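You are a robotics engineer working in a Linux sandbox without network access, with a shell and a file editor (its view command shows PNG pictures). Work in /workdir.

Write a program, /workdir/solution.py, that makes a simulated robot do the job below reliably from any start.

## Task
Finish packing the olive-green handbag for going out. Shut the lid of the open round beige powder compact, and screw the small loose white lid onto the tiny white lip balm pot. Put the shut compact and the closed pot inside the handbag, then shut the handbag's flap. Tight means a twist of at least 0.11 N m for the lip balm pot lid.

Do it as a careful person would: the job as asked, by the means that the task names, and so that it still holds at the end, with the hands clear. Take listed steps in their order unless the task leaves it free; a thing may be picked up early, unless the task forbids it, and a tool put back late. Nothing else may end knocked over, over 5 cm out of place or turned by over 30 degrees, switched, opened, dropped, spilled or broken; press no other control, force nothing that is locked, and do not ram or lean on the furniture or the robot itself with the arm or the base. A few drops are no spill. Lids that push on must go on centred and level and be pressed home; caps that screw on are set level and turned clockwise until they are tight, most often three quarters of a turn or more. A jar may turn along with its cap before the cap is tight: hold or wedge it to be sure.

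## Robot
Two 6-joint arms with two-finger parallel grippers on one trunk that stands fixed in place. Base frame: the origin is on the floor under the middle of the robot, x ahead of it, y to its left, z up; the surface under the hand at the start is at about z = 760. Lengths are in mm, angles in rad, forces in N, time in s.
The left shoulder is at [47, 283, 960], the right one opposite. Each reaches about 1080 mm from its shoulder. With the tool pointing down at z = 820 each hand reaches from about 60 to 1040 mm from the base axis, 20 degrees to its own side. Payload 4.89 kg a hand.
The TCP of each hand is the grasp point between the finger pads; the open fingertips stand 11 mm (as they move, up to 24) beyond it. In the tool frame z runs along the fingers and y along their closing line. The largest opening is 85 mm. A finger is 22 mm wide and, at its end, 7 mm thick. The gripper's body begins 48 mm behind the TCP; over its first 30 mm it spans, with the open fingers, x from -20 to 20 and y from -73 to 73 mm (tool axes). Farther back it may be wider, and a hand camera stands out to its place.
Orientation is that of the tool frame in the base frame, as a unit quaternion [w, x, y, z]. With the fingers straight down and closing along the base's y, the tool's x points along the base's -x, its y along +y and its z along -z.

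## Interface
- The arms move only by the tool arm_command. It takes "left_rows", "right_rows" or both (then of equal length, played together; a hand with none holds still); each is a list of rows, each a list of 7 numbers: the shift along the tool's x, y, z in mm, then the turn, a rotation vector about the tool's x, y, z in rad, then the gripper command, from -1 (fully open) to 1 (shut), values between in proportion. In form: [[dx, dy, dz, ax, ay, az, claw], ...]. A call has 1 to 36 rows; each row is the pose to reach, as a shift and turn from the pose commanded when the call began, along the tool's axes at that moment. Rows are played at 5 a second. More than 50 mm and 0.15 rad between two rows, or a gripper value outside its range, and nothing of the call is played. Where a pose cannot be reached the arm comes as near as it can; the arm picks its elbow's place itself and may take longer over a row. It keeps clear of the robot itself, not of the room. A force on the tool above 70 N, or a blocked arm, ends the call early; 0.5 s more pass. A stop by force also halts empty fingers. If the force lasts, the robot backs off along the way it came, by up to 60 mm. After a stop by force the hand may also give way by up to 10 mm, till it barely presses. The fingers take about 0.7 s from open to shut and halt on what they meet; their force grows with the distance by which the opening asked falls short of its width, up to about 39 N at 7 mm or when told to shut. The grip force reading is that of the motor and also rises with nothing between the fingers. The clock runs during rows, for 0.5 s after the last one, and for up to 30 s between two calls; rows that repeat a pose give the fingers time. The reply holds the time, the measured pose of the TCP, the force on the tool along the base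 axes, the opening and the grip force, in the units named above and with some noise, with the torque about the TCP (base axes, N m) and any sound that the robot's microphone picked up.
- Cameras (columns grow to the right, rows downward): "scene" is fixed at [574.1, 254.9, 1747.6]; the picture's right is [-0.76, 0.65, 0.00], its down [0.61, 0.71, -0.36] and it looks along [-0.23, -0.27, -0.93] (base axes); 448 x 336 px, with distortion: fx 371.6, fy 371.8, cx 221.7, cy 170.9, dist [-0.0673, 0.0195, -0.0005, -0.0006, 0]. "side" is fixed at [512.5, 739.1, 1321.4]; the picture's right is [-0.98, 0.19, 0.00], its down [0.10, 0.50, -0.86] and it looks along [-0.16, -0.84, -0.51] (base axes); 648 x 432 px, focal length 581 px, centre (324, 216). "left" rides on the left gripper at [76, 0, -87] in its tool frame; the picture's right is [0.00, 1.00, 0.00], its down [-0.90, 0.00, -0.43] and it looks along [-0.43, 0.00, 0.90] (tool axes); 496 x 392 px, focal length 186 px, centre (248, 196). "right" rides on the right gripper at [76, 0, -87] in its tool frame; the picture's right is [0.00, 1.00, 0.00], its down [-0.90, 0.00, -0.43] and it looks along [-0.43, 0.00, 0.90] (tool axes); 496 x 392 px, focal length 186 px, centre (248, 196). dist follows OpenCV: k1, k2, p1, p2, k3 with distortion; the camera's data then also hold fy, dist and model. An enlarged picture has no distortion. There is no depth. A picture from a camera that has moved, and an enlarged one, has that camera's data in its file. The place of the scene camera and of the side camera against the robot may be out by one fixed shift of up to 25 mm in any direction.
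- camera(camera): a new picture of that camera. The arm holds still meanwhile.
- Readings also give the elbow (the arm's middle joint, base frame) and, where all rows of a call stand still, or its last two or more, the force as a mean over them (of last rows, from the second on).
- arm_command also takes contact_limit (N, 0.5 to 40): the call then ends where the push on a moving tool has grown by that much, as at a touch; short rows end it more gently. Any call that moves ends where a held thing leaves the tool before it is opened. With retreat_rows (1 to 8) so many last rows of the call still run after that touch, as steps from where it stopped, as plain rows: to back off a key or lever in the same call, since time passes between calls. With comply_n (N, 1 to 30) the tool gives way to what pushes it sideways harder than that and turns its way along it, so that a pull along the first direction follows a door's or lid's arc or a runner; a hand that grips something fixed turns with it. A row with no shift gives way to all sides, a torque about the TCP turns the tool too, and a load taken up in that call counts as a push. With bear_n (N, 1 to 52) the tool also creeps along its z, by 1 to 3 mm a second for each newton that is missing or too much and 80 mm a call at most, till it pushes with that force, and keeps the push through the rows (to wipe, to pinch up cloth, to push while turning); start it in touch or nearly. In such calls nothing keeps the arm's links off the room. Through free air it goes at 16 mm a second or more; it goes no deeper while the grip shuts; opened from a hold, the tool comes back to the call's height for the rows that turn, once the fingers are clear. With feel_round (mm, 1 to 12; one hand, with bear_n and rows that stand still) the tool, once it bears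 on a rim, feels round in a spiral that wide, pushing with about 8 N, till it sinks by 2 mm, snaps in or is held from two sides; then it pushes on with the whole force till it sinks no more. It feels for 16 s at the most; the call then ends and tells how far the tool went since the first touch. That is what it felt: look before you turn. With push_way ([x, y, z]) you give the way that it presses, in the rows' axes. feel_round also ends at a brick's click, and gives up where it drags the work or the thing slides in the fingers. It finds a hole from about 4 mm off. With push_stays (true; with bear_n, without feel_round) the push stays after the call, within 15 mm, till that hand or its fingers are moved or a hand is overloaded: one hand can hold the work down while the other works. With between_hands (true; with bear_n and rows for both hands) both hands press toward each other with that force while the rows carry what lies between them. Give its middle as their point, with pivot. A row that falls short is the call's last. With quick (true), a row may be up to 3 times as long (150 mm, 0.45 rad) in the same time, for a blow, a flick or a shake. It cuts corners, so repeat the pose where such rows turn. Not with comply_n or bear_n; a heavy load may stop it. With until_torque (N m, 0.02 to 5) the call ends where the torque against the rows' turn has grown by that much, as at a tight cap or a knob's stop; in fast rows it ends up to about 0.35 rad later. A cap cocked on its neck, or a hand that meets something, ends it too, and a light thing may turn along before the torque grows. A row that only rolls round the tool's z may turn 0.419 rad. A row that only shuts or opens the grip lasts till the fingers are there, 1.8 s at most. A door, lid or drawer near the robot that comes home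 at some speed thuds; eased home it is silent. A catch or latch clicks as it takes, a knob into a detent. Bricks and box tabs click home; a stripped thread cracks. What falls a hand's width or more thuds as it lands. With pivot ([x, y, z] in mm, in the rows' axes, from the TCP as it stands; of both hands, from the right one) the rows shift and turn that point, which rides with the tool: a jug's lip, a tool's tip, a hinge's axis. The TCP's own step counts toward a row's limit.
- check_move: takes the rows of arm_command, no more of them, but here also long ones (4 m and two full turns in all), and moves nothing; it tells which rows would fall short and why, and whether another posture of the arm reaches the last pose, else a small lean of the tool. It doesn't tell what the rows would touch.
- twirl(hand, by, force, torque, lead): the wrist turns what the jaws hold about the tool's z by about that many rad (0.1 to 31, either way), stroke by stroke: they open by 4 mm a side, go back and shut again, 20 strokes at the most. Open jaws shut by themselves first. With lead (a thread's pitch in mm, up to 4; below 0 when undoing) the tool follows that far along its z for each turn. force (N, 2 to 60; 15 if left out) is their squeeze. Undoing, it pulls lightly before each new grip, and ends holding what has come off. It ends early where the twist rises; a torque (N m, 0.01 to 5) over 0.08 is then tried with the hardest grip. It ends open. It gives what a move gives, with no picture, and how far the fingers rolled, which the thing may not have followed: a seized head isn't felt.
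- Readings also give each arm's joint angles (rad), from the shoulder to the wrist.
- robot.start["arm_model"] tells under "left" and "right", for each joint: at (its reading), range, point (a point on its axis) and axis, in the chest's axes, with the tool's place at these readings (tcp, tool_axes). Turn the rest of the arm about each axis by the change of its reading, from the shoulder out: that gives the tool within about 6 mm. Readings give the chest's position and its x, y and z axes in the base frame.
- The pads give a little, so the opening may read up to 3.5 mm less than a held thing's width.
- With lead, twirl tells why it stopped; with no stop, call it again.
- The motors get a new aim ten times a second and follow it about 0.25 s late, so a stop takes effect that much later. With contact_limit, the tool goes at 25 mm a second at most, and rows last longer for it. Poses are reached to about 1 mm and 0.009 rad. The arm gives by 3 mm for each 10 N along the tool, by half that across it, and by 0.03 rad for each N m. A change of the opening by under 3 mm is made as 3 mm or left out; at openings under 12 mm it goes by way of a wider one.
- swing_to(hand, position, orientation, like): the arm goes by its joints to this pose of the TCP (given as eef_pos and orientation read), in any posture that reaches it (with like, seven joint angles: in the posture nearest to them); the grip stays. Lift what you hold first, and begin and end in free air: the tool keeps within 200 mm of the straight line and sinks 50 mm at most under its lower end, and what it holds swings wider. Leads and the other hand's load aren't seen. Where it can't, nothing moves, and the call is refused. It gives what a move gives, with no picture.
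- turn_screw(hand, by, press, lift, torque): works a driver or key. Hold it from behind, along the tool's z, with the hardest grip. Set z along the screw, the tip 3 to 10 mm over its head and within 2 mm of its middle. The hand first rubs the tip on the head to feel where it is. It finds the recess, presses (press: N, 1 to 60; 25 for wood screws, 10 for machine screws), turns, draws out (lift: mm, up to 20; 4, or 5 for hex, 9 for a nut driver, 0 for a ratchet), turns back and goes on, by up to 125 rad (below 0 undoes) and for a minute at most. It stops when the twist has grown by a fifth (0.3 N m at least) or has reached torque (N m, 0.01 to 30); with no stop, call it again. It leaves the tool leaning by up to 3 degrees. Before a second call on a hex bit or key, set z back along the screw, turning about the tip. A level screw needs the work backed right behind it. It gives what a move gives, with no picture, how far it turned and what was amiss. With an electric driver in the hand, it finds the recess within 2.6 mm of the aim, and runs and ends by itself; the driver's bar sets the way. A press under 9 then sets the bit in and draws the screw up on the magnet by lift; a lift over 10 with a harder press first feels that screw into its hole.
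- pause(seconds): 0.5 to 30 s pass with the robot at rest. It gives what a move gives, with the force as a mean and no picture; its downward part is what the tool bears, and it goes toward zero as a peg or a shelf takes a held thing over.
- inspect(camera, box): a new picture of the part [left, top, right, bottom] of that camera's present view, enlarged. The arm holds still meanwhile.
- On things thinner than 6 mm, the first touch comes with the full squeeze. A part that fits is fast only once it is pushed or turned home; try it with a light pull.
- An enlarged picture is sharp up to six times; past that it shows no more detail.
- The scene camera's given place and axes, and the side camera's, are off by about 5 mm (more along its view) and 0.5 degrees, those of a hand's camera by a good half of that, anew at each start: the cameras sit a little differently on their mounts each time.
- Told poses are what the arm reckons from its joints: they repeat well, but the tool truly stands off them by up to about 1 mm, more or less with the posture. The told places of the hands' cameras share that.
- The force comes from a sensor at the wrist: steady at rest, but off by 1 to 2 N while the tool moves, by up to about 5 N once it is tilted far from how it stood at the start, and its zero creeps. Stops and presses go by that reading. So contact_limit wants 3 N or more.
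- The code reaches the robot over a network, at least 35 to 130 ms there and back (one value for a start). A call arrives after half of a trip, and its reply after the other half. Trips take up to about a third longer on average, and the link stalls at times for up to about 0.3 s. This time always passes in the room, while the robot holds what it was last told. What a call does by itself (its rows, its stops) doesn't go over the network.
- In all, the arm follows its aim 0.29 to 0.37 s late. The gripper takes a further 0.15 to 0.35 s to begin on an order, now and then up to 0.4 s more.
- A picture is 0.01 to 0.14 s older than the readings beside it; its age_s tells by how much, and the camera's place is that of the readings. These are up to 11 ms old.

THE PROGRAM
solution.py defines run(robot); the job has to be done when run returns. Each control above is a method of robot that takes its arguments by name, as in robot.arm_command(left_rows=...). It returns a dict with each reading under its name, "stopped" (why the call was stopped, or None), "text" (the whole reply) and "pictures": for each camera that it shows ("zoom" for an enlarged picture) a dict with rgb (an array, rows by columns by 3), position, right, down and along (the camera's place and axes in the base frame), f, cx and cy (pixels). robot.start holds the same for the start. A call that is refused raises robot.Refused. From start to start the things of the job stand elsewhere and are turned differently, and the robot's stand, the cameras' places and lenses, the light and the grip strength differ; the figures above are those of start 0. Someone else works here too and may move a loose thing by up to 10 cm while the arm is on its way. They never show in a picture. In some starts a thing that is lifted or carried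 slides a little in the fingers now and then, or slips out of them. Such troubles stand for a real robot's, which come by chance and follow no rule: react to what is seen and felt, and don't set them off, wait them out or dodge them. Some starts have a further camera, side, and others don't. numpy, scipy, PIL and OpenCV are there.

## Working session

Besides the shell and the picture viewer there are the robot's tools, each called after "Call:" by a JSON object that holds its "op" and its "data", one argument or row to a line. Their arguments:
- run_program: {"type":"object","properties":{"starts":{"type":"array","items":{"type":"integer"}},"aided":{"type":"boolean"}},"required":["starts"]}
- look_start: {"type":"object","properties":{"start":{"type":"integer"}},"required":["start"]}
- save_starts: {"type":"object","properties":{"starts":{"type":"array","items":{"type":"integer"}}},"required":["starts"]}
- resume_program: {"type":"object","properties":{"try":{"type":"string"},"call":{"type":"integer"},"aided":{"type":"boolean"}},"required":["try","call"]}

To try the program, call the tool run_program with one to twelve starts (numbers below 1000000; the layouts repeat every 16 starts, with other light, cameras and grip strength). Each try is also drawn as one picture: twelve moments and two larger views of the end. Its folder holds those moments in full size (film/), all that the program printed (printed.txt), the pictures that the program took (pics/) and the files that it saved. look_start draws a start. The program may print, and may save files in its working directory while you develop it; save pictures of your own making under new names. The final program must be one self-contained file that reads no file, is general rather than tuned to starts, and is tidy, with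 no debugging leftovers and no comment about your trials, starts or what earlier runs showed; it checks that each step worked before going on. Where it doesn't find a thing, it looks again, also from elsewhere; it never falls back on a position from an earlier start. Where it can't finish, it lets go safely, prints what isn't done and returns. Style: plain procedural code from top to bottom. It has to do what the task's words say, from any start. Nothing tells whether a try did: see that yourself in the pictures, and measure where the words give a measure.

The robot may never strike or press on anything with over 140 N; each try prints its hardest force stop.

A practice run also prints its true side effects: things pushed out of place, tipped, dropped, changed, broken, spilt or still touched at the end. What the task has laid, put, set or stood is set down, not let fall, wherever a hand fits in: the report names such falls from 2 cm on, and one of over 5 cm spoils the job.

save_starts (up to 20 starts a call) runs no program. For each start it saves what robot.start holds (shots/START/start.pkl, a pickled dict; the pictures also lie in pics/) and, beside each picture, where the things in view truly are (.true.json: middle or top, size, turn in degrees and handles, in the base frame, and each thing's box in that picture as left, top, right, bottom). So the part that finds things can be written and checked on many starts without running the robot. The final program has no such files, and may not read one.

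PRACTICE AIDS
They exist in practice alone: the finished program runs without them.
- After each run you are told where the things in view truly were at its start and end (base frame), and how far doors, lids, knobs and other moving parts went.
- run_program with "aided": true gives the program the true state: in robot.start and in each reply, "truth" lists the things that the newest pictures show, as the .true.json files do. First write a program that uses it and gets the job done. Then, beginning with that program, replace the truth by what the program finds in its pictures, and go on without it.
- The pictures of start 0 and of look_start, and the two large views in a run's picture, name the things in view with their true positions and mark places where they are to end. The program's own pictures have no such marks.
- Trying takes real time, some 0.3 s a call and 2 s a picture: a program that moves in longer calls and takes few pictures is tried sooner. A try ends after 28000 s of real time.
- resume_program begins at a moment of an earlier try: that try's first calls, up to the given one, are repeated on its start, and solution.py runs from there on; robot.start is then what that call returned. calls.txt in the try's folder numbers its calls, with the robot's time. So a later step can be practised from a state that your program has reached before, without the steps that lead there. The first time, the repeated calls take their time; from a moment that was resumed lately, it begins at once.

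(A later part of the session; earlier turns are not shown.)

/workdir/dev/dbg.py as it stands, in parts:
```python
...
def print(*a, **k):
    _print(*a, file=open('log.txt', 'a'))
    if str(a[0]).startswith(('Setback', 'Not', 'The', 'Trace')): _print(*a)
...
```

Call:
{"op": "run_program", "data": {
  "starts": [176,177,178,179,181,182,184,187,188,189,190,191]
}}

```text
start 176: the program ran to its end; ended at 230 s after 97 calls; force stops 0; side effects: none; picture: runs/045_start176/film.png
truly, at the start (base frame, mm): beige compact lid middle [436.0, -206.0, 804.0], turned to 100.1 degrees (shut 0.0, open 120.0); lip balm pot middle [312.0, -124.0, 771.0], turned 81.0 degrees; olive handbag top [573.0, 171.0, 766.0], turned -162.0 degrees; powder compact middle [407.0, -174.0, 766.0], turned -138.0 degrees; olive handbag flap middle [605.0, 74.0, 951.0], turned to 150.0 degrees (shut 0.0, open 150.0); olive handbag middle [573.0, 171.0, 830.0], turned -162.0 degrees
truly, at the end (base frame, mm): beige compact lid middle [537.0, 163.0, 783.0], turned to -0.0 degrees (shut 0.0, open 120.0); lip balm pot middle [602.0, 202.0, 777.0], turned 44.0 degrees; olive handbag top [573.0, 171.0, 766.0], turned -162.0 degrees; powder compact middle [537.0, 163.0, 772.0], turned -158.0 degrees; olive handbag flap middle [566.0, 192.0, 888.0], turned to -0.0 degrees (shut 0.0, open 150.0)
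truly, parts that move: beige compact lid turns from 0 (shut) to 120 (open) degrees: 100.1 at the start, -0 to 100.1 on the way, -0 at the end; olive handbag flap turns from 0 (shut) to 150 (open) degrees: 150 at the start, -0 to 150 on the way, -0 at the end; nude eyeshadow palette lid turns from 0 (shut) to 120 (open) degrees: -0 at the start, -0 to -0 on the way, -0 at the end; pink compact lid turns from 0 (shut) to 120 (open) degrees: -0 at the start, -0 to -0 on the way, -0 at the end; binder clip lever turns from 0 (shut) to 41 (open) degrees: -0 at the start, -0 to -0 on the way, -0 at the end; rose eyeshadow palette lid turns from 0 (shut) to 120 (open) degrees: -0 at the start, -0 to -0 on the way, -0 at the end; kitchen scale tare button slides from 0 (shut) to 2 (open) mm: -0 at the start, -0 to -0 on the way, -0 at the end
The handbag is packed and shut.

start 177: the program ran to its end; ended at 416 s after 176 calls; force stops 0; side effects: none; picture: runs/045_start177/film.png
truly, at the start (base frame, mm): beige compact lid middle [404.0, -445.0, 804.0], turned to 100.1 degrees (shut 0.0, open 120.0); lip balm pot middle [350.0, -224.0, 771.0], turned -94.0 degrees; olive handbag top [490.0, 107.0, 766.0], turned 145.0 degrees; powder compact middle [403.0, -401.0, 766.0], turned -178.0 degrees; olive handbag flap middle [432.0, 23.0, 951.0], turned to 150.0 degrees (shut 0.0, open 150.0); olive handbag middle [490.0, 107.0, 830.0], turned 145.0 degrees
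truly, at the end (base frame, mm): beige compact lid middle [465.0, 133.0, 783.0], turned to -0.0 degrees (shut 0.0, open 120.0); lip balm pot middle [523.0, 106.0, 777.0], turned -175.0 degrees; olive handbag top [491.0, 112.0, 766.0], turned 147.0 degrees; powder compact middle [465.0, 133.0, 772.0], turned -160.0 degrees; olive handbag flap middle [503.0, 130.0, 888.0], turned to -0.0 degrees (shut 0.0, open 150.0)
truly, parts that move: beige compact lid turns from 0 (shut) to 120 (open) degrees: 100.1 at the start, -0 to 100.1 on the way, -0 at the end; olive handbag flap turns from 0 (shut) to 150 (open) degrees: 150 at the start, -0 to 150 on the way, -0 at the end; pink compact lid turns from 0 (shut) to 120 (open) degrees: -0 at the start, -0 to -0 on the way, -0 at the end; nude eyeshadow palette lid turns from 0 (shut) to 120 (open) degrees: -0 at the start, -0 to -0 on the way, -0 at the end; rose eyeshadow palette lid turns from 0 (shut) to 120 (open) degrees: -0 at the start, -0 to -0 on the way, -0 at the end; binder clip lever turns from 0 (shut) to 41 (open) degrees: -0 at the start, -0 to -0 on the way, -0 at the end
Setback: the shut compact slipped out of the fingers
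Setback: the shut compact slipped out of the fingers
Setback: the shut compact slipped out of the fingers
The handbag is packed and shut.

start 178: the program ran to its end; ended at 319 s after 126 calls; force stops 0; side effects: none; picture: runs/045_start178/film.png
truly, at the start (base frame, mm): beige compact lid middle [443.0, -60.0, 804.0], turned to 100.1 degrees (shut 0.0, open 120.0); lip balm pot middle [457.0, -308.0, 771.0], turned 14.0 degrees; olive handbag top [556.0, 161.0, 766.0], turned 126.0 degrees; powder compact middle [413.0, -92.0, 766.0], turned -43.0 degrees; olive handbag flap middle [473.0, 101.0, 951.0], turned to 150.0 degrees (shut 0.0, open 150.0); olive handbag middle [556.0, 161.0, 830.0], turned 126.0 degrees; makeup brush middle [570.0, -390.0, 776.0], turned 94.0 degrees; nude eyeshadow palette lid middle [660.0, -140.0, 771.0], turned to -0.0 degrees (shut 0.0, open 120.0); makeup brush middle [635.0, -390.0, 776.0], turned 87.0 degrees; nude eyeshadow palette middle [660.0, -140.0, 764.0], turned -98.0 degrees; thin bangle middle [695.0, -245.0, 762.0], turned 120.0 degrees
truly, at the end (base frame, mm): beige compact lid middle [576.0, 134.0, 783.0], turned to -0.0 degrees (shut 0.0, open 120.0); lip balm pot middle [541.0, 191.0, 777.0], turned -60.0 degrees; olive handbag top [556.0, 161.0, 766.0], turned 126.0 degrees; powder compact middle [576.0, 134.0, 772.0], turned -5.0 degrees; olive handbag flap middle [574.0, 174.0, 888.0], turned to -0.0 degrees (shut 0.0, open 150.0)
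truly, parts that move: beige compact lid turns from 0 (shut) to 120 (open) degrees: 100.1 at the start, -0 to 100.2 on the way, -0 at the end; olive handbag flap turns from 0 (shut) to 150 (open) degrees: 150 at the start, -0 to 150 on the way, -0 at the end; nude eyeshadow palette lid turns from 0 (shut) to 120 (open) degrees: -0 at the start, -0 to -0 on the way, -0 at the end; binder clip lever turns from 0 (shut) to 41 (open) degrees: -0 at the start, -0 to -0 on the way, -0 at the end; rose eyeshadow palette lid turns from 0 (shut) to 120 (open) degrees: -0 at the start, -0 to -0 on the way, -0 at the end; pink compact lid turns from 0 (shut) to 120 (open) degrees: -0 at the start, -0 to -0 on the way, -0 at the end; kitchen scale tare button slides from 0 (shut) to 2 (open) mm: -0 at the start, -0 to -0 on the way, -0 at the end
The handbag is packed and shut.

start 179: the program ran to its end; ended at 264 s after 109 calls; force stops 0; side effects: none; picture: runs/045_start179/film.png
truly, at the start (base frame, mm): beige compact lid middle [558.0, -12.0, 804.0], turned to 100.1 degrees (shut 0.0, open 120.0); lip balm pot middle [366.0, -104.0, 771.0], turned -2.0 degrees; olive handbag top [441.0, 173.0, 766.0], turned -97.0 degrees; powder compact middle [596.0, 10.0, 766.0], turned 120.0 degrees; olive handbag flap middle [542.0, 160.0, 951.0], turned to 150.0 degrees (shut 0.0, open 150.0); olive handbag middle [441.0, 173.0, 830.0], turned -97.0 degrees; index card middle [565.0, 340.0, 760.0], turned -180.0 degrees
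truly, at the end (base frame, mm): beige compact lid middle [439.0, 207.0, 783.0], turned to -0.0 degrees (shut 0.0, open 120.0); lip balm pot middle [430.0, 147.0, 777.0], turned -120.0 degrees; olive handbag top [441.0, 173.0, 766.0], turned -98.0 degrees; powder compact middle [439.0, 207.0, 772.0], turned 143.0 degrees; olive handbag flap middle [419.0, 176.0, 888.0], turned to -0.0 degrees (shut 0.0, open 150.0)
truly, parts that move: beige compact lid turns from 0 (shut) to 120 (open) degrees: 100.1 at the start, -0 to 100.3 on the way, -0 at the end; olive handbag flap turns from 0 (shut) to 150 (open) degrees: 150 at the start, -0 to 150 on the way, -0 at the end; nude eyeshadow palette lid turns from 0 (shut) to 120 (open) degrees: -0 at the start, -0 to -0 on the way, -0 at the end; binder clip lever turns from 0 (shut) to 41 (open) degrees: -0 at the start, -0 to -0 on the way, -0 at the end; rose eyeshadow palette lid turns from 0 (shut) to 120 (open) degrees: -0 at the start, -0 to -0 on the way, -0 at the end; kitchen scale tare button slides from 0 (shut) to 2 (open) mm: -0 at the start, -0 to -0 on the way, -0 at the end
The handbag is packed and shut.

start 181: the program ran to its end; ended at 231 s after 97 calls; force stops 0; side effects: none; picture: runs/045_start181/film.png
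truly, at the start (base frame, mm): beige compact lid middle [528.0, -153.0, 804.0], turned to 100.1 degrees (shut 0.0, open 120.0); lip balm pot middle [324.0, -108.0, 771.0], turned -91.0 degrees; olive handbag top [593.0, 214.0, 766.0], turned -155.0 degrees; powder compact middle [489.0, -173.0, 766.0], turned -63.0 degrees; olive handbag flap middle [637.0, 121.0, 950.0], turned to 150.0 degrees (shut 0.0, open 150.0); olive handbag middle [593.0, 214.0, 830.0], turned -155.0 degrees; nude eyeshadow palette lid middle [660.0, -190.0, 771.0], turned to -0.0 degrees (shut 0.0, open 120.0); nude eyeshadow palette middle [660.0, -190.0, 764.0], turned -98.0 degrees; highlighter box middle [640.0, -80.0, 764.0], turned -48.0 degrees; index card middle [615.0, 340.0, 760.0], turned -180.0 degrees
truly, at the end (base frame, mm): beige compact lid middle [566.0, 200.0, 784.0], turned to -0.0 degrees (shut 0.0, open 120.0); lip balm pot middle [625.0, 237.0, 778.0], turned -163.0 degrees; olive handbag top [593.0, 214.0, 766.0], turned -155.0 degrees; powder compact middle [566.0, 200.0, 772.0], turned -2.0 degrees; olive handbag flap middle [583.0, 234.0, 889.0], turned to -0.0 degrees (shut 0.0, open 150.0)
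truly, parts that move: beige compact lid turns from 0 (shut) to 120 (open) degrees: 100.1 at the start, -0 to 100.1 on the way, -0 at the end; olive handbag flap turns from 0 (shut) to 150 (open) degrees: 150 at the start, -0 to 150 on the way, -0 at the end; nude eyeshadow palette lid turns from 0 (shut) to 120 (open) degrees: -0 at the start, -0 to -0 on the way, -0 at the end; desk fan vanes turns from 0 (shut) to 180 (open) degrees: -0 at the start, -0 to -0 on the way, -0 at the end; binder clip lever turns from 0 (shut) to 41 (open) degrees: -0 at the start, -0 to -0 on the way, -0 at the end; rose eyeshadow palette lid turns from 0 (shut) to 120 (open) degrees: -0 at the start, -0 to -0 on the way, -0 at the end; pink compact lid turns from 0 (shut) to 120 (open) degrees: -0 at the start, -0 to -0 on the way, -0 at the end; kitchen scale tare button slides from 0 (shut) to 2 (open) mm: -0 at the start, -0 to -0 on the way, -0 at the end
The handbag is packed and shut.

start 182: the program ran to its end; ended at 262 s after 111 calls; force stops 0; side effects: none; picture: runs/045_start182/film.png
truly, at the start (base frame, mm): beige compact lid middle [284.0, -269.0, 804.0], turned to 100.1 degrees (shut 0.0, open 120.0); lip balm pot middle [528.0, -270.0, 771.0], turned -161.0 degrees; olive handbag top [564.0, 156.0, 766.0], turned 81.0 degrees; powder compact middle [310.0, -234.0, 766.0], turned 143.0 degrees; olive handbag flap middle [463.0, 171.0, 951.0], turned to 150.0 degrees (shut 0.0, open 150.0); olive handbag middle [564.0, 156.0, 830.0], turned 81.0 degrees
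truly, at the end (base frame, mm): beige compact lid middle [557.0, 117.0, 783.0], turned to -0.0 degrees (shut 0.0, open 120.0); lip balm pot middle [575.0, 189.0, 777.0], turned 149.0 degrees; powder compact middle [557.0, 117.0, 772.0], turned 158.0 degrees; olive handbag flap middle [586.0, 153.0, 888.0], turned to -0.0 degrees (shut 0.0, open 150.0)
truly, parts that move: beige compact lid turns from 0 (shut) to 120 (open) degrees: 100.1 at the start, -0 to 100.2 on the way, -0 at the end; olive handbag flap turns from 0 (shut) to 150 (open) degrees: 150 at the start, -0 to 150 on the way, -0 at the end; nude eyeshadow palette lid turns from 0 (shut) to 120 (open) degrees: -0 at the start, -0 to -0 on the way, -0 at the end; binder clip lever turns from 0 (shut) to 41 (open) degrees: -0 at the start, -0 to -0 on the way, -0 at the end; pink compact lid turns from 0 (shut) to 120 (open) degrees: -0 at the start, -0 to -0 on the way, -0 at the end; rose eyeshadow palette lid turns from 0 (shut) to 120 (open) degrees: -0 at the start, -0 to -0 on the way, -0 at the end; kitchen scale tare button slides from 0 (shut) to 2 (open) mm: -0 at the start, -0 to -0 on the way, -0 at the end; water spray bottle trigger turns from 0 (shut) to 20 (open) degrees: -0 at the start, -0 to -0 on the way, -0 at the end
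The handbag is packed and shut.

start 184: the program ran to its end; ended at 281 s after 121 calls; force stops 0; side effects: none; picture: runs/045_start184/film.png
truly, at the start (base frame, mm): beige compact lid middle [578.0, -121.0, 804.0], turned to 100.1 degrees (shut 0.0, open 120.0); lip balm pot middle [644.0, -204.0, 771.0], turned -82.0 degrees; olive handbag top [437.0, 118.0, 766.0], turned -79.0 degrees; powder compact middle [587.0, -78.0, 766.0], turned 168.0 degrees; olive handbag flap middle [537.0, 138.0, 951.0], turned to 150.0 degrees (shut 0.0, open 150.0); olive handbag middle [437.0, 118.0, 830.0], turned -79.0 degrees
truly, at the end (base frame, mm): beige compact lid middle [431.0, 149.0, 783.0], turned to -0.0 degrees (shut 0.0, open 120.0); lip balm pot middle [442.0, 78.0, 777.0], turned -159.0 degrees; olive handbag top [437.0, 118.0, 766.0], turned -79.0 degrees; powder compact middle [431.0, 149.0, 772.0], turned 125.0 degrees; olive handbag flap middle [416.0, 114.0, 888.0], turned to -0.0 degrees (shut 0.0, open 150.0)
truly, parts that move: beige compact lid turns from 0 (shut) to 120 (open) degrees: 100.1 at the start, -0 to 100.1 on the way, -0 at the end; olive handbag flap turns from 0 (shut) to 150 (open) degrees: 150 at the start, -0 to 150 on the way, -0 at the end; nude eyeshadow palette lid turns from 0 (shut) to 120 (open) degrees: -0 at the start, -0 to -0 on the way, -0 at the end; binder clip lever turns from 0 (shut) to 41 (open) degrees: -0 at the start, -0 to -0 on the way, -0 at the end; rose eyeshadow palette lid turns from 0 (shut) to 120 (open) degrees: -0 at the start, -0 to -0 on the way, -0 at the end; pink compact lid turns from 0 (shut) to 120 (open) degrees: -0 at the start, -0 to -0 on the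 way, -0 at the end; kitchen scale tare button slides from 0 (shut) to 2 (open) mm: -0 at the start, -0 to -0 on the way, -0 at the end
The handbag is packed and shut.

start 187: the program ran to its end; ended at 291 s after 129 calls; force stops 1, the hardest at 70 N; side effects: none; picture: runs/045_start187/film.png
truly, at the start (base frame, mm): beige compact lid middle [325.0, -12.0, 804.0], turned to 100.1 degrees (shut 0.0, open 120.0); lip balm pot middle [313.0, -242.0, 771.0], turned 12.0 degrees; olive handbag top [526.0, 161.0, 766.0], turned 81.0 degrees; powder compact middle [338.0, 30.0, 766.0], turned 162.0 degrees; olive handbag flap middle [425.0, 177.0, 951.0], turned to 150.0 degrees (shut 0.0, open 150.0); olive handbag middle [526.0, 161.0, 830.0], turned 81.0 degrees; nude eyeshadow palette lid middle [610.0, -190.0, 771.0], turned to -0.0 degrees (shut 0.0, open 120.0); nude eyeshadow palette middle [610.0, -190.0, 764.0], turned -98.0 degrees; highlighter box middle [590.0, -80.0, 764.0], turned -48.0 degrees; thin bangle middle [645.0, -295.0, 762.0], turned 120.0 degrees; binder clip lever middle [674.0, -81.0, 768.0], turned to -0.0 degrees (shut 0.0, open 41.0); binder clip middle [675.0, -83.0, 764.0], turned -170.0 degrees; rose eyeshadow palette lid middle [735.0, -185.0, 771.0], turned to -0.0 degrees (shut 0.0, open 120.0); index card middle [565.0, 340.0, 760.0], turned -180.0 degrees; lipstick cap middle [785.0, -301.0, 814.0], turned -90.0 degrees; makeup brush middle [520.0, -440.0, 776.0], turned 94.0 degrees
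truly, at the end (base frame, mm): beige compact lid middle [526.0, 129.0, 783.0], turned to -0.0 degrees (shut 0.0, open 120.0); lip balm pot middle [539.0, 189.0, 777.0], turned -55.0 degrees; olive handbag top [526.0, 161.0, 766.0], turned 81.0 degrees; powder compact middle [526.0, 129.0, 772.0], turned -173.0 degrees; olive handbag flap middle [548.0, 158.0, 888.0], turned to -0.0 degrees (shut 0.0, open 150.0)
truly, parts that move: beige compact lid turns from 0 (shut) to 120 (open) degrees: 100.1 at the start, -0 to 100.2 on the way, -0 at the end; olive handbag flap turns from 0 (shut) to 150 (open) degrees: 150 at the start, -0 to 150 on the way, -0 at the end; nude eyeshadow palette lid turns from 0 (shut) to 120 (open) degrees: -0 at the start, -0 to -0 on the way, -0 at the end; binder clip lever turns from 0 (shut) to 41 (open) degrees: -0 at the start, -0 to -0 on the way, -0 at the end; rose eyeshadow palette lid turns from 0 (shut) to 120 (open) degrees: -0 at the start, -0 to -0 on the way, -0 at the end; pink compact lid turns from 0 (shut) to 120 (open) degrees: -0 at the start, -0 to -0 on the way, -0 at the end; kitchen scale tare button slides from 0 (shut) to 2 (open) mm: -0 at the start, -0 to -0 on the way, -0 at the end
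Setback: the shut compact is not where it was
The handbag is packed and shut.

start 188: the program ran to its end; ended at 278 s after 111 calls; force stops 0; side effects: none; picture: runs/045_start188/film.png
truly, at the start (base frame, mm): beige compact lid middle [302.0, -179.0, 804.0], turned to 100.1 degrees (shut 0.0, open 120.0); lip balm pot middle [362.0, 85.0, 771.0], turned -149.0 degrees; olive handbag top [648.0, 182.0, 766.0], turned 97.0 degrees; powder compact middle [329.0, -213.0, 766.0], turned 39.0 degrees; olive handbag flap middle [545.0, 169.0, 950.0], turned to 150.0 degrees (shut 0.0, open 150.0); olive handbag middle [648.0, 182.0, 830.0], turned 97.0 degrees
truly, at the end (base frame, mm): beige compact lid middle [642.0, 212.0, 784.0], turned to -0.0 degrees (shut 0.0, open 120.0); lip balm pot middle [640.0, 145.0, 777.0], turned 131.0 degrees; powder compact middle [642.0, 212.0, 772.0], turned 83.0 degrees; olive handbag flap middle [670.0, 185.0, 889.0], turned to -0.0 degrees (shut 0.0, open 150.0)
truly, parts that move: beige compact lid turns from 0 (shut) to 120 (open) degrees: 100.1 at the start, -0 to 100.1 on the way, -0 at the end; olive handbag flap turns from 0 (shut) to 150 (open) degrees: 150 at the start, -0 to 150 on the way, -0 at the end; desk fan vanes turns from 0 (shut) to 180 (open) degrees: -0 at the start, -0 to -0 on the way, -0 at the end; water spray bottle trigger turns from 0 (shut) to 20 (open) degrees: -0 at the start, -0 to -0 on the way, -0 at the end; nude eyeshadow palette lid turns from 0 (shut) to 120 (open) degrees: -0 at the start, -0 to -0 on the way, -0 at the end; binder clip lever turns from 0 (shut) to 41 (open) degrees: -0 at the start, -0 to -0 on the way, -0 at the end; pink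 compact lid turns from 0 (shut) to 120 (open) degrees: -0 at the start, -0 to -0 on the way, -0 at the end; kitchen scale tare button slides from 0 (shut) to 2 (open) mm: -0 at the start, -0 to -0 on the way, -0 at the end
The handbag is packed and shut.

start 189: the program ran to its end; ended at 253 s after 99 calls; force stops 0; side effects: none; picture: runs/045_start189/film.png
truly, at the start (base frame, mm): beige compact lid middle [529.0, -331.0, 804.0], turned to 100.1 degrees (shut 0.0, open 120.0); lip balm pot middle [455.0, -76.0, 771.0], turned 177.0 degrees; olive handbag top [669.0, 167.0, 766.0], turned -176.0 degrees; powder compact middle [500.0, -298.0, 766.0], turned -139.0 degrees; olive handbag flap middle [675.0, 65.0, 951.0], turned to 150.0 degrees (shut 0.0, open 150.0); olive handbag middle [669.0, 167.0, 830.0], turned -176.0 degrees; lip balm pot lid middle [410.0, -40.0, 765.0], turned 90.0 degrees
truly, at the end (base frame, mm): beige compact lid middle [637.0, 165.0, 783.0], turned to -0.0 degrees (shut 0.0, open 120.0); lip balm pot middle [698.0, 192.0, 777.0], turned 96.0 degrees; olive handbag top [669.0, 167.0, 766.0], turned -176.0 degrees; powder compact middle [637.0, 165.0, 772.0], turned -169.0 degrees; olive handbag flap middle [668.0, 189.0, 888.0], turned to -0.0 degrees (shut 0.0, open 150.0)
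truly, parts that move: beige compact lid turns from 0 (shut) to 120 (open) degrees: 100.1 at the start, -0 to 100.1 on the way, -0 at the end; olive handbag flap turns from 0 (shut) to 150 (open) degrees: 150 at the start, -0 to 150 on the way, -0 at the end; nude eyeshadow palette lid turns from 0 (shut) to 120 (open) degrees: -0 at the start, -0 to -0 on the way, -0 at the end; pink compact lid turns from 0 (shut) to 120 (open) degrees: -0 at the start, -0 to -0 on the way, -0 at the end; binder clip lever turns from 0 (shut) to 41 (open) degrees: -0 at the start, -0 to -0 on the way, -0 at the end; rose eyeshadow palette lid turns from 0 (shut) to 120 (open) degrees: -0 at the start, -0 to -0 on the way, -0 at the end; kitchen scale tare button slides from 0 (shut) to 2 (open) mm: -0 at the start, -0 to -0 on the way, -0 at the end; desk fan vanes turns from 0 (shut) to 180 (open) degrees: -0 at the start, -0 to -0 on the way, -0 at the end
The handbag is packed and shut.

start 190: the program ran to its end; ended at 311 s after 126 calls; force stops 0; side effects: none; picture: runs/045_start190/film.png
truly, at the start (base frame, mm): beige compact lid middle [494.0, 37.0, 804.0], turned to 100.1 degrees (shut 0.0, open 120.0); lip balm pot middle [489.0, -256.0, 771.0], turned 156.0 degrees; olive handbag top [568.0, 116.0, 766.0], turned 176.0 degrees; powder compact middle [503.0, -6.0, 766.0], turned 12.0 degrees; olive handbag flap middle [560.0, 14.0, 951.0], turned to 150.0 degrees (shut 0.0, open 150.0); olive handbag middle [568.0, 116.0, 830.0], turned 176.0 degrees
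truly, at the end (base frame, mm): beige compact lid middle [535.0, 123.0, 783.0], turned to -0.0 degrees (shut 0.0, open 120.0); lip balm pot middle [598.0, 125.0, 777.0], turned 63.0 degrees; olive handbag top [568.0, 116.0, 766.0], turned 176.0 degrees; powder compact middle [535.0, 123.0, 772.0], turned 60.0 degrees; olive handbag flap middle [570.0, 138.0, 888.0], turned to -0.0 degrees (shut 0.0, open 150.0)
truly, parts that move: beige compact lid turns from 0 (shut) to 120 (open) degrees: 100.1 at the start, -0 to 100.2 on the way, -0 at the end; olive handbag flap turns from 0 (shut) to 150 (open) degrees: 150 at the start, -0 to 150 on the way, -0 at the end; nude eyeshadow palette lid turns from 0 (shut) to 120 (open) degrees: -0 at the start, -0 to -0 on the way, -0 at the end; binder clip lever turns from 0 (shut) to 41 (open) degrees: -0 at the start, -0 to -0 on the way, -0 at the end; rose eyeshadow palette lid turns from 0 (shut) to 120 (open) degrees: -0 at the start, -0 to -0 on the way, -0 at the end; pink compact lid turns from 0 (shut) to 120 (open) degrees: -0 at the start, -0 to -0 on the way, -0 at the end; kitchen scale tare button slides from 0 (shut) to 2 (open) mm: -0 at the start, -0 to -0 on the way, -0 at the end
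Setback: the lid slipped out of the fingers
The handbag is packed and shut.

start 191: the program ran to its end; ended at 329 s after 138 calls; force stops 0; side effects: none; picture: runs/045_start191/film.png
truly, at the start (base frame, mm): beige compact lid middle [459.0, -130.0, 804.0], turned to 100.1 degrees (shut 0.0, open 120.0); lip balm pot middle [371.0, -93.0, 771.0], turned 21.0 degrees; olive handbag top [360.0, 59.0, 766.0], turned 175.0 degrees; powder compact middle [493.0, -103.0, 766.0], turned 129.0 degrees; olive handbag flap middle [352.0, -43.0, 951.0], turned to 150.0 degrees (shut 0.0, open 150.0); olive handbag middle [360.0, 59.0, 830.0], turned 175.0 degrees
truly, at the end (base frame, mm): beige compact lid middle [331.0, 66.0, 783.0], turned to -0.0 degrees (shut 0.0, open 120.0); lip balm pot middle [400.0, 66.0, 777.0], turned -85.0 degrees; olive handbag top [360.0, 59.0, 766.0], turned 175.0 degrees; powder compact middle [331.0, 66.0, 772.0], turned 119.0 degrees; olive handbag flap middle [362.0, 81.0, 888.0], turned to -0.0 degrees (shut 0.0, open 150.0)
truly, parts that move: beige compact lid turns from 0 (shut) to 120 (open) degrees: 100.1 at the start, -0 to 100.3 on the way, -0 at the end; olive handbag flap turns from 0 (shut) to 150 (open) degrees: 150 at the start, -0 to 150 on the way, -0 at the end; nude eyeshadow palette lid turns from 0 (shut) to 120 (open) degrees: -0 at the start, -0 to -0 on the way, -0 at the end; binder clip lever turns from 0 (shut) to 41 (open) degrees: -0 at the start, -0 to -0 on the way, -0 at the end; rose eyeshadow palette lid turns from 0 (shut) to 120 (open) degrees: -0 at the start, -0 to -0 on the way, -0 at the end; pink compact lid turns from 0 (shut) to 120 (open) degrees: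 -0 at the start, -0 to -0 on the way, -0 at the end; kitchen scale tare button slides from 0 (shut) to 2 (open) mm: -0 at the start, -0 to -0 on the way, -0 at the end
The handbag is packed and shut.
```

```bash
cd /workdir && md5sum solution.py && wc -l solution.py && python -c "import ast;ast.parse(open('solution.py').read());print('ok')" && grep -nE "truth|open\(|imwrite|\.save\(|pickle" solution.py; ls runs | grep 045; for d in runs/045_*; do echo "== $d"; tail -n 8 $d/printed.txt; done
```

```text
bb293c98bce01d1d94bec466d03e0cca  solution.py
1171 solution.py
ok
045_start176
045_start177
045_start178
045_start179
045_start181
045_start182
045_start184
045_start187
045_start188
045_start189
045_start190
045_start191
== runs/045_start176
The handbag is packed and shut.
== runs/045_start177
Setback: the shut compact slipped out of the fingers
Setback: the shut compact slipped out of the fingers
Setback: the shut compact slipped out of the fingers
The handbag is packed and shut.
== runs/045_start178
The handbag is packed and shut.
== runs/045_start179
The handbag is packed and shut.
== runs/045_start181
The handbag is packed and shut.
== runs/045_start182
The handbag is packed and shut.
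== runs/045_start184
The handbag is packed and shut.
== runs/045_start187
Setback: the shut compact is not where it was
The handbag is packed and shut.
== runs/045_start188
The handbag is packed and shut.
== runs/045_start189
The handbag is packed and shut.
== runs/045_start190
Setback: the lid slipped out of the fingers
The handbag is packed and shut.
== runs/045_start191
The handbag is packed and shut.
```

View /workdir/runs/045_start177/film.png

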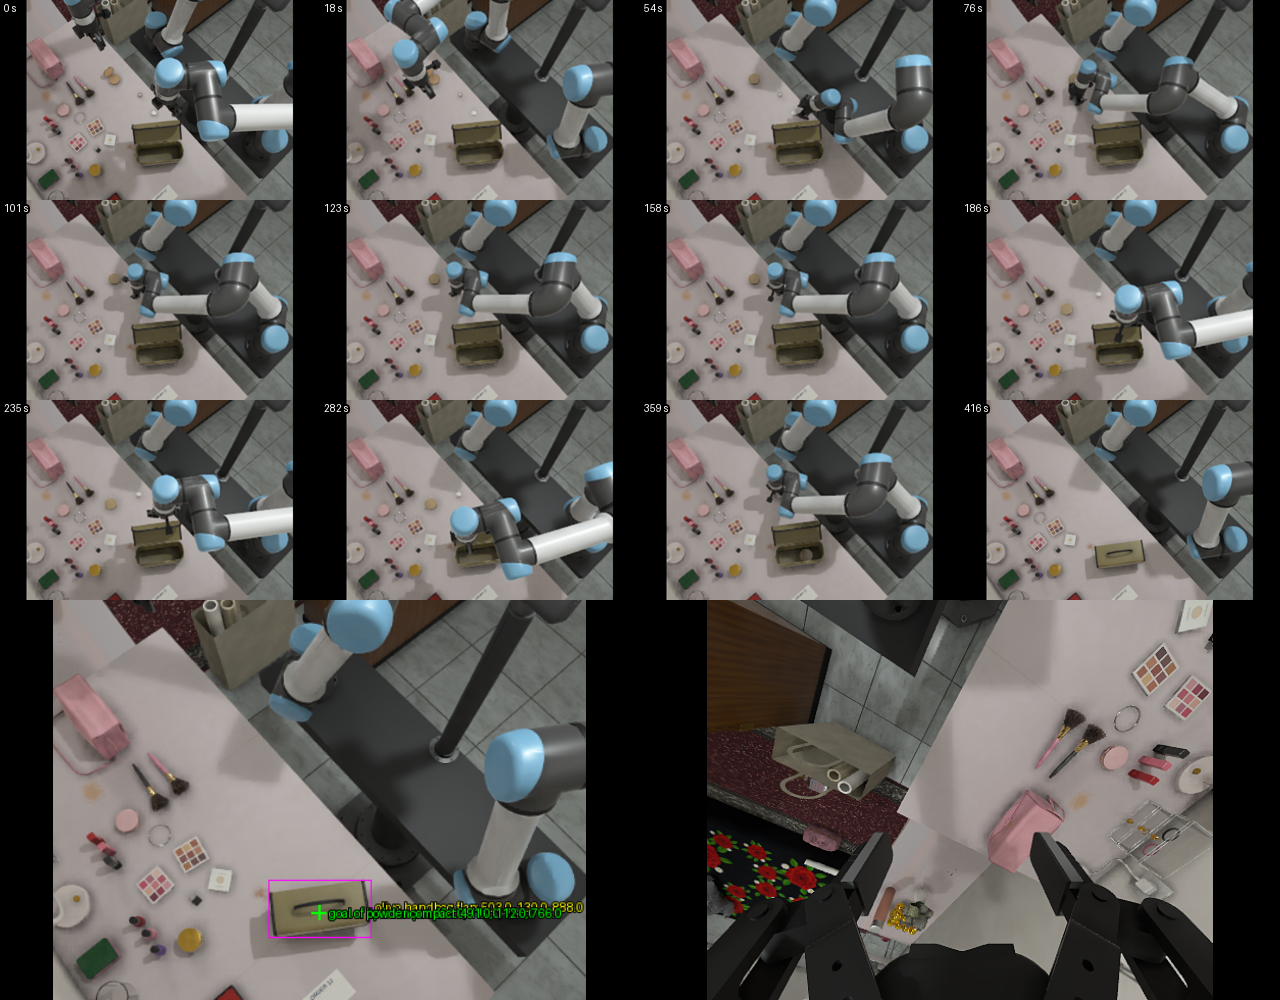

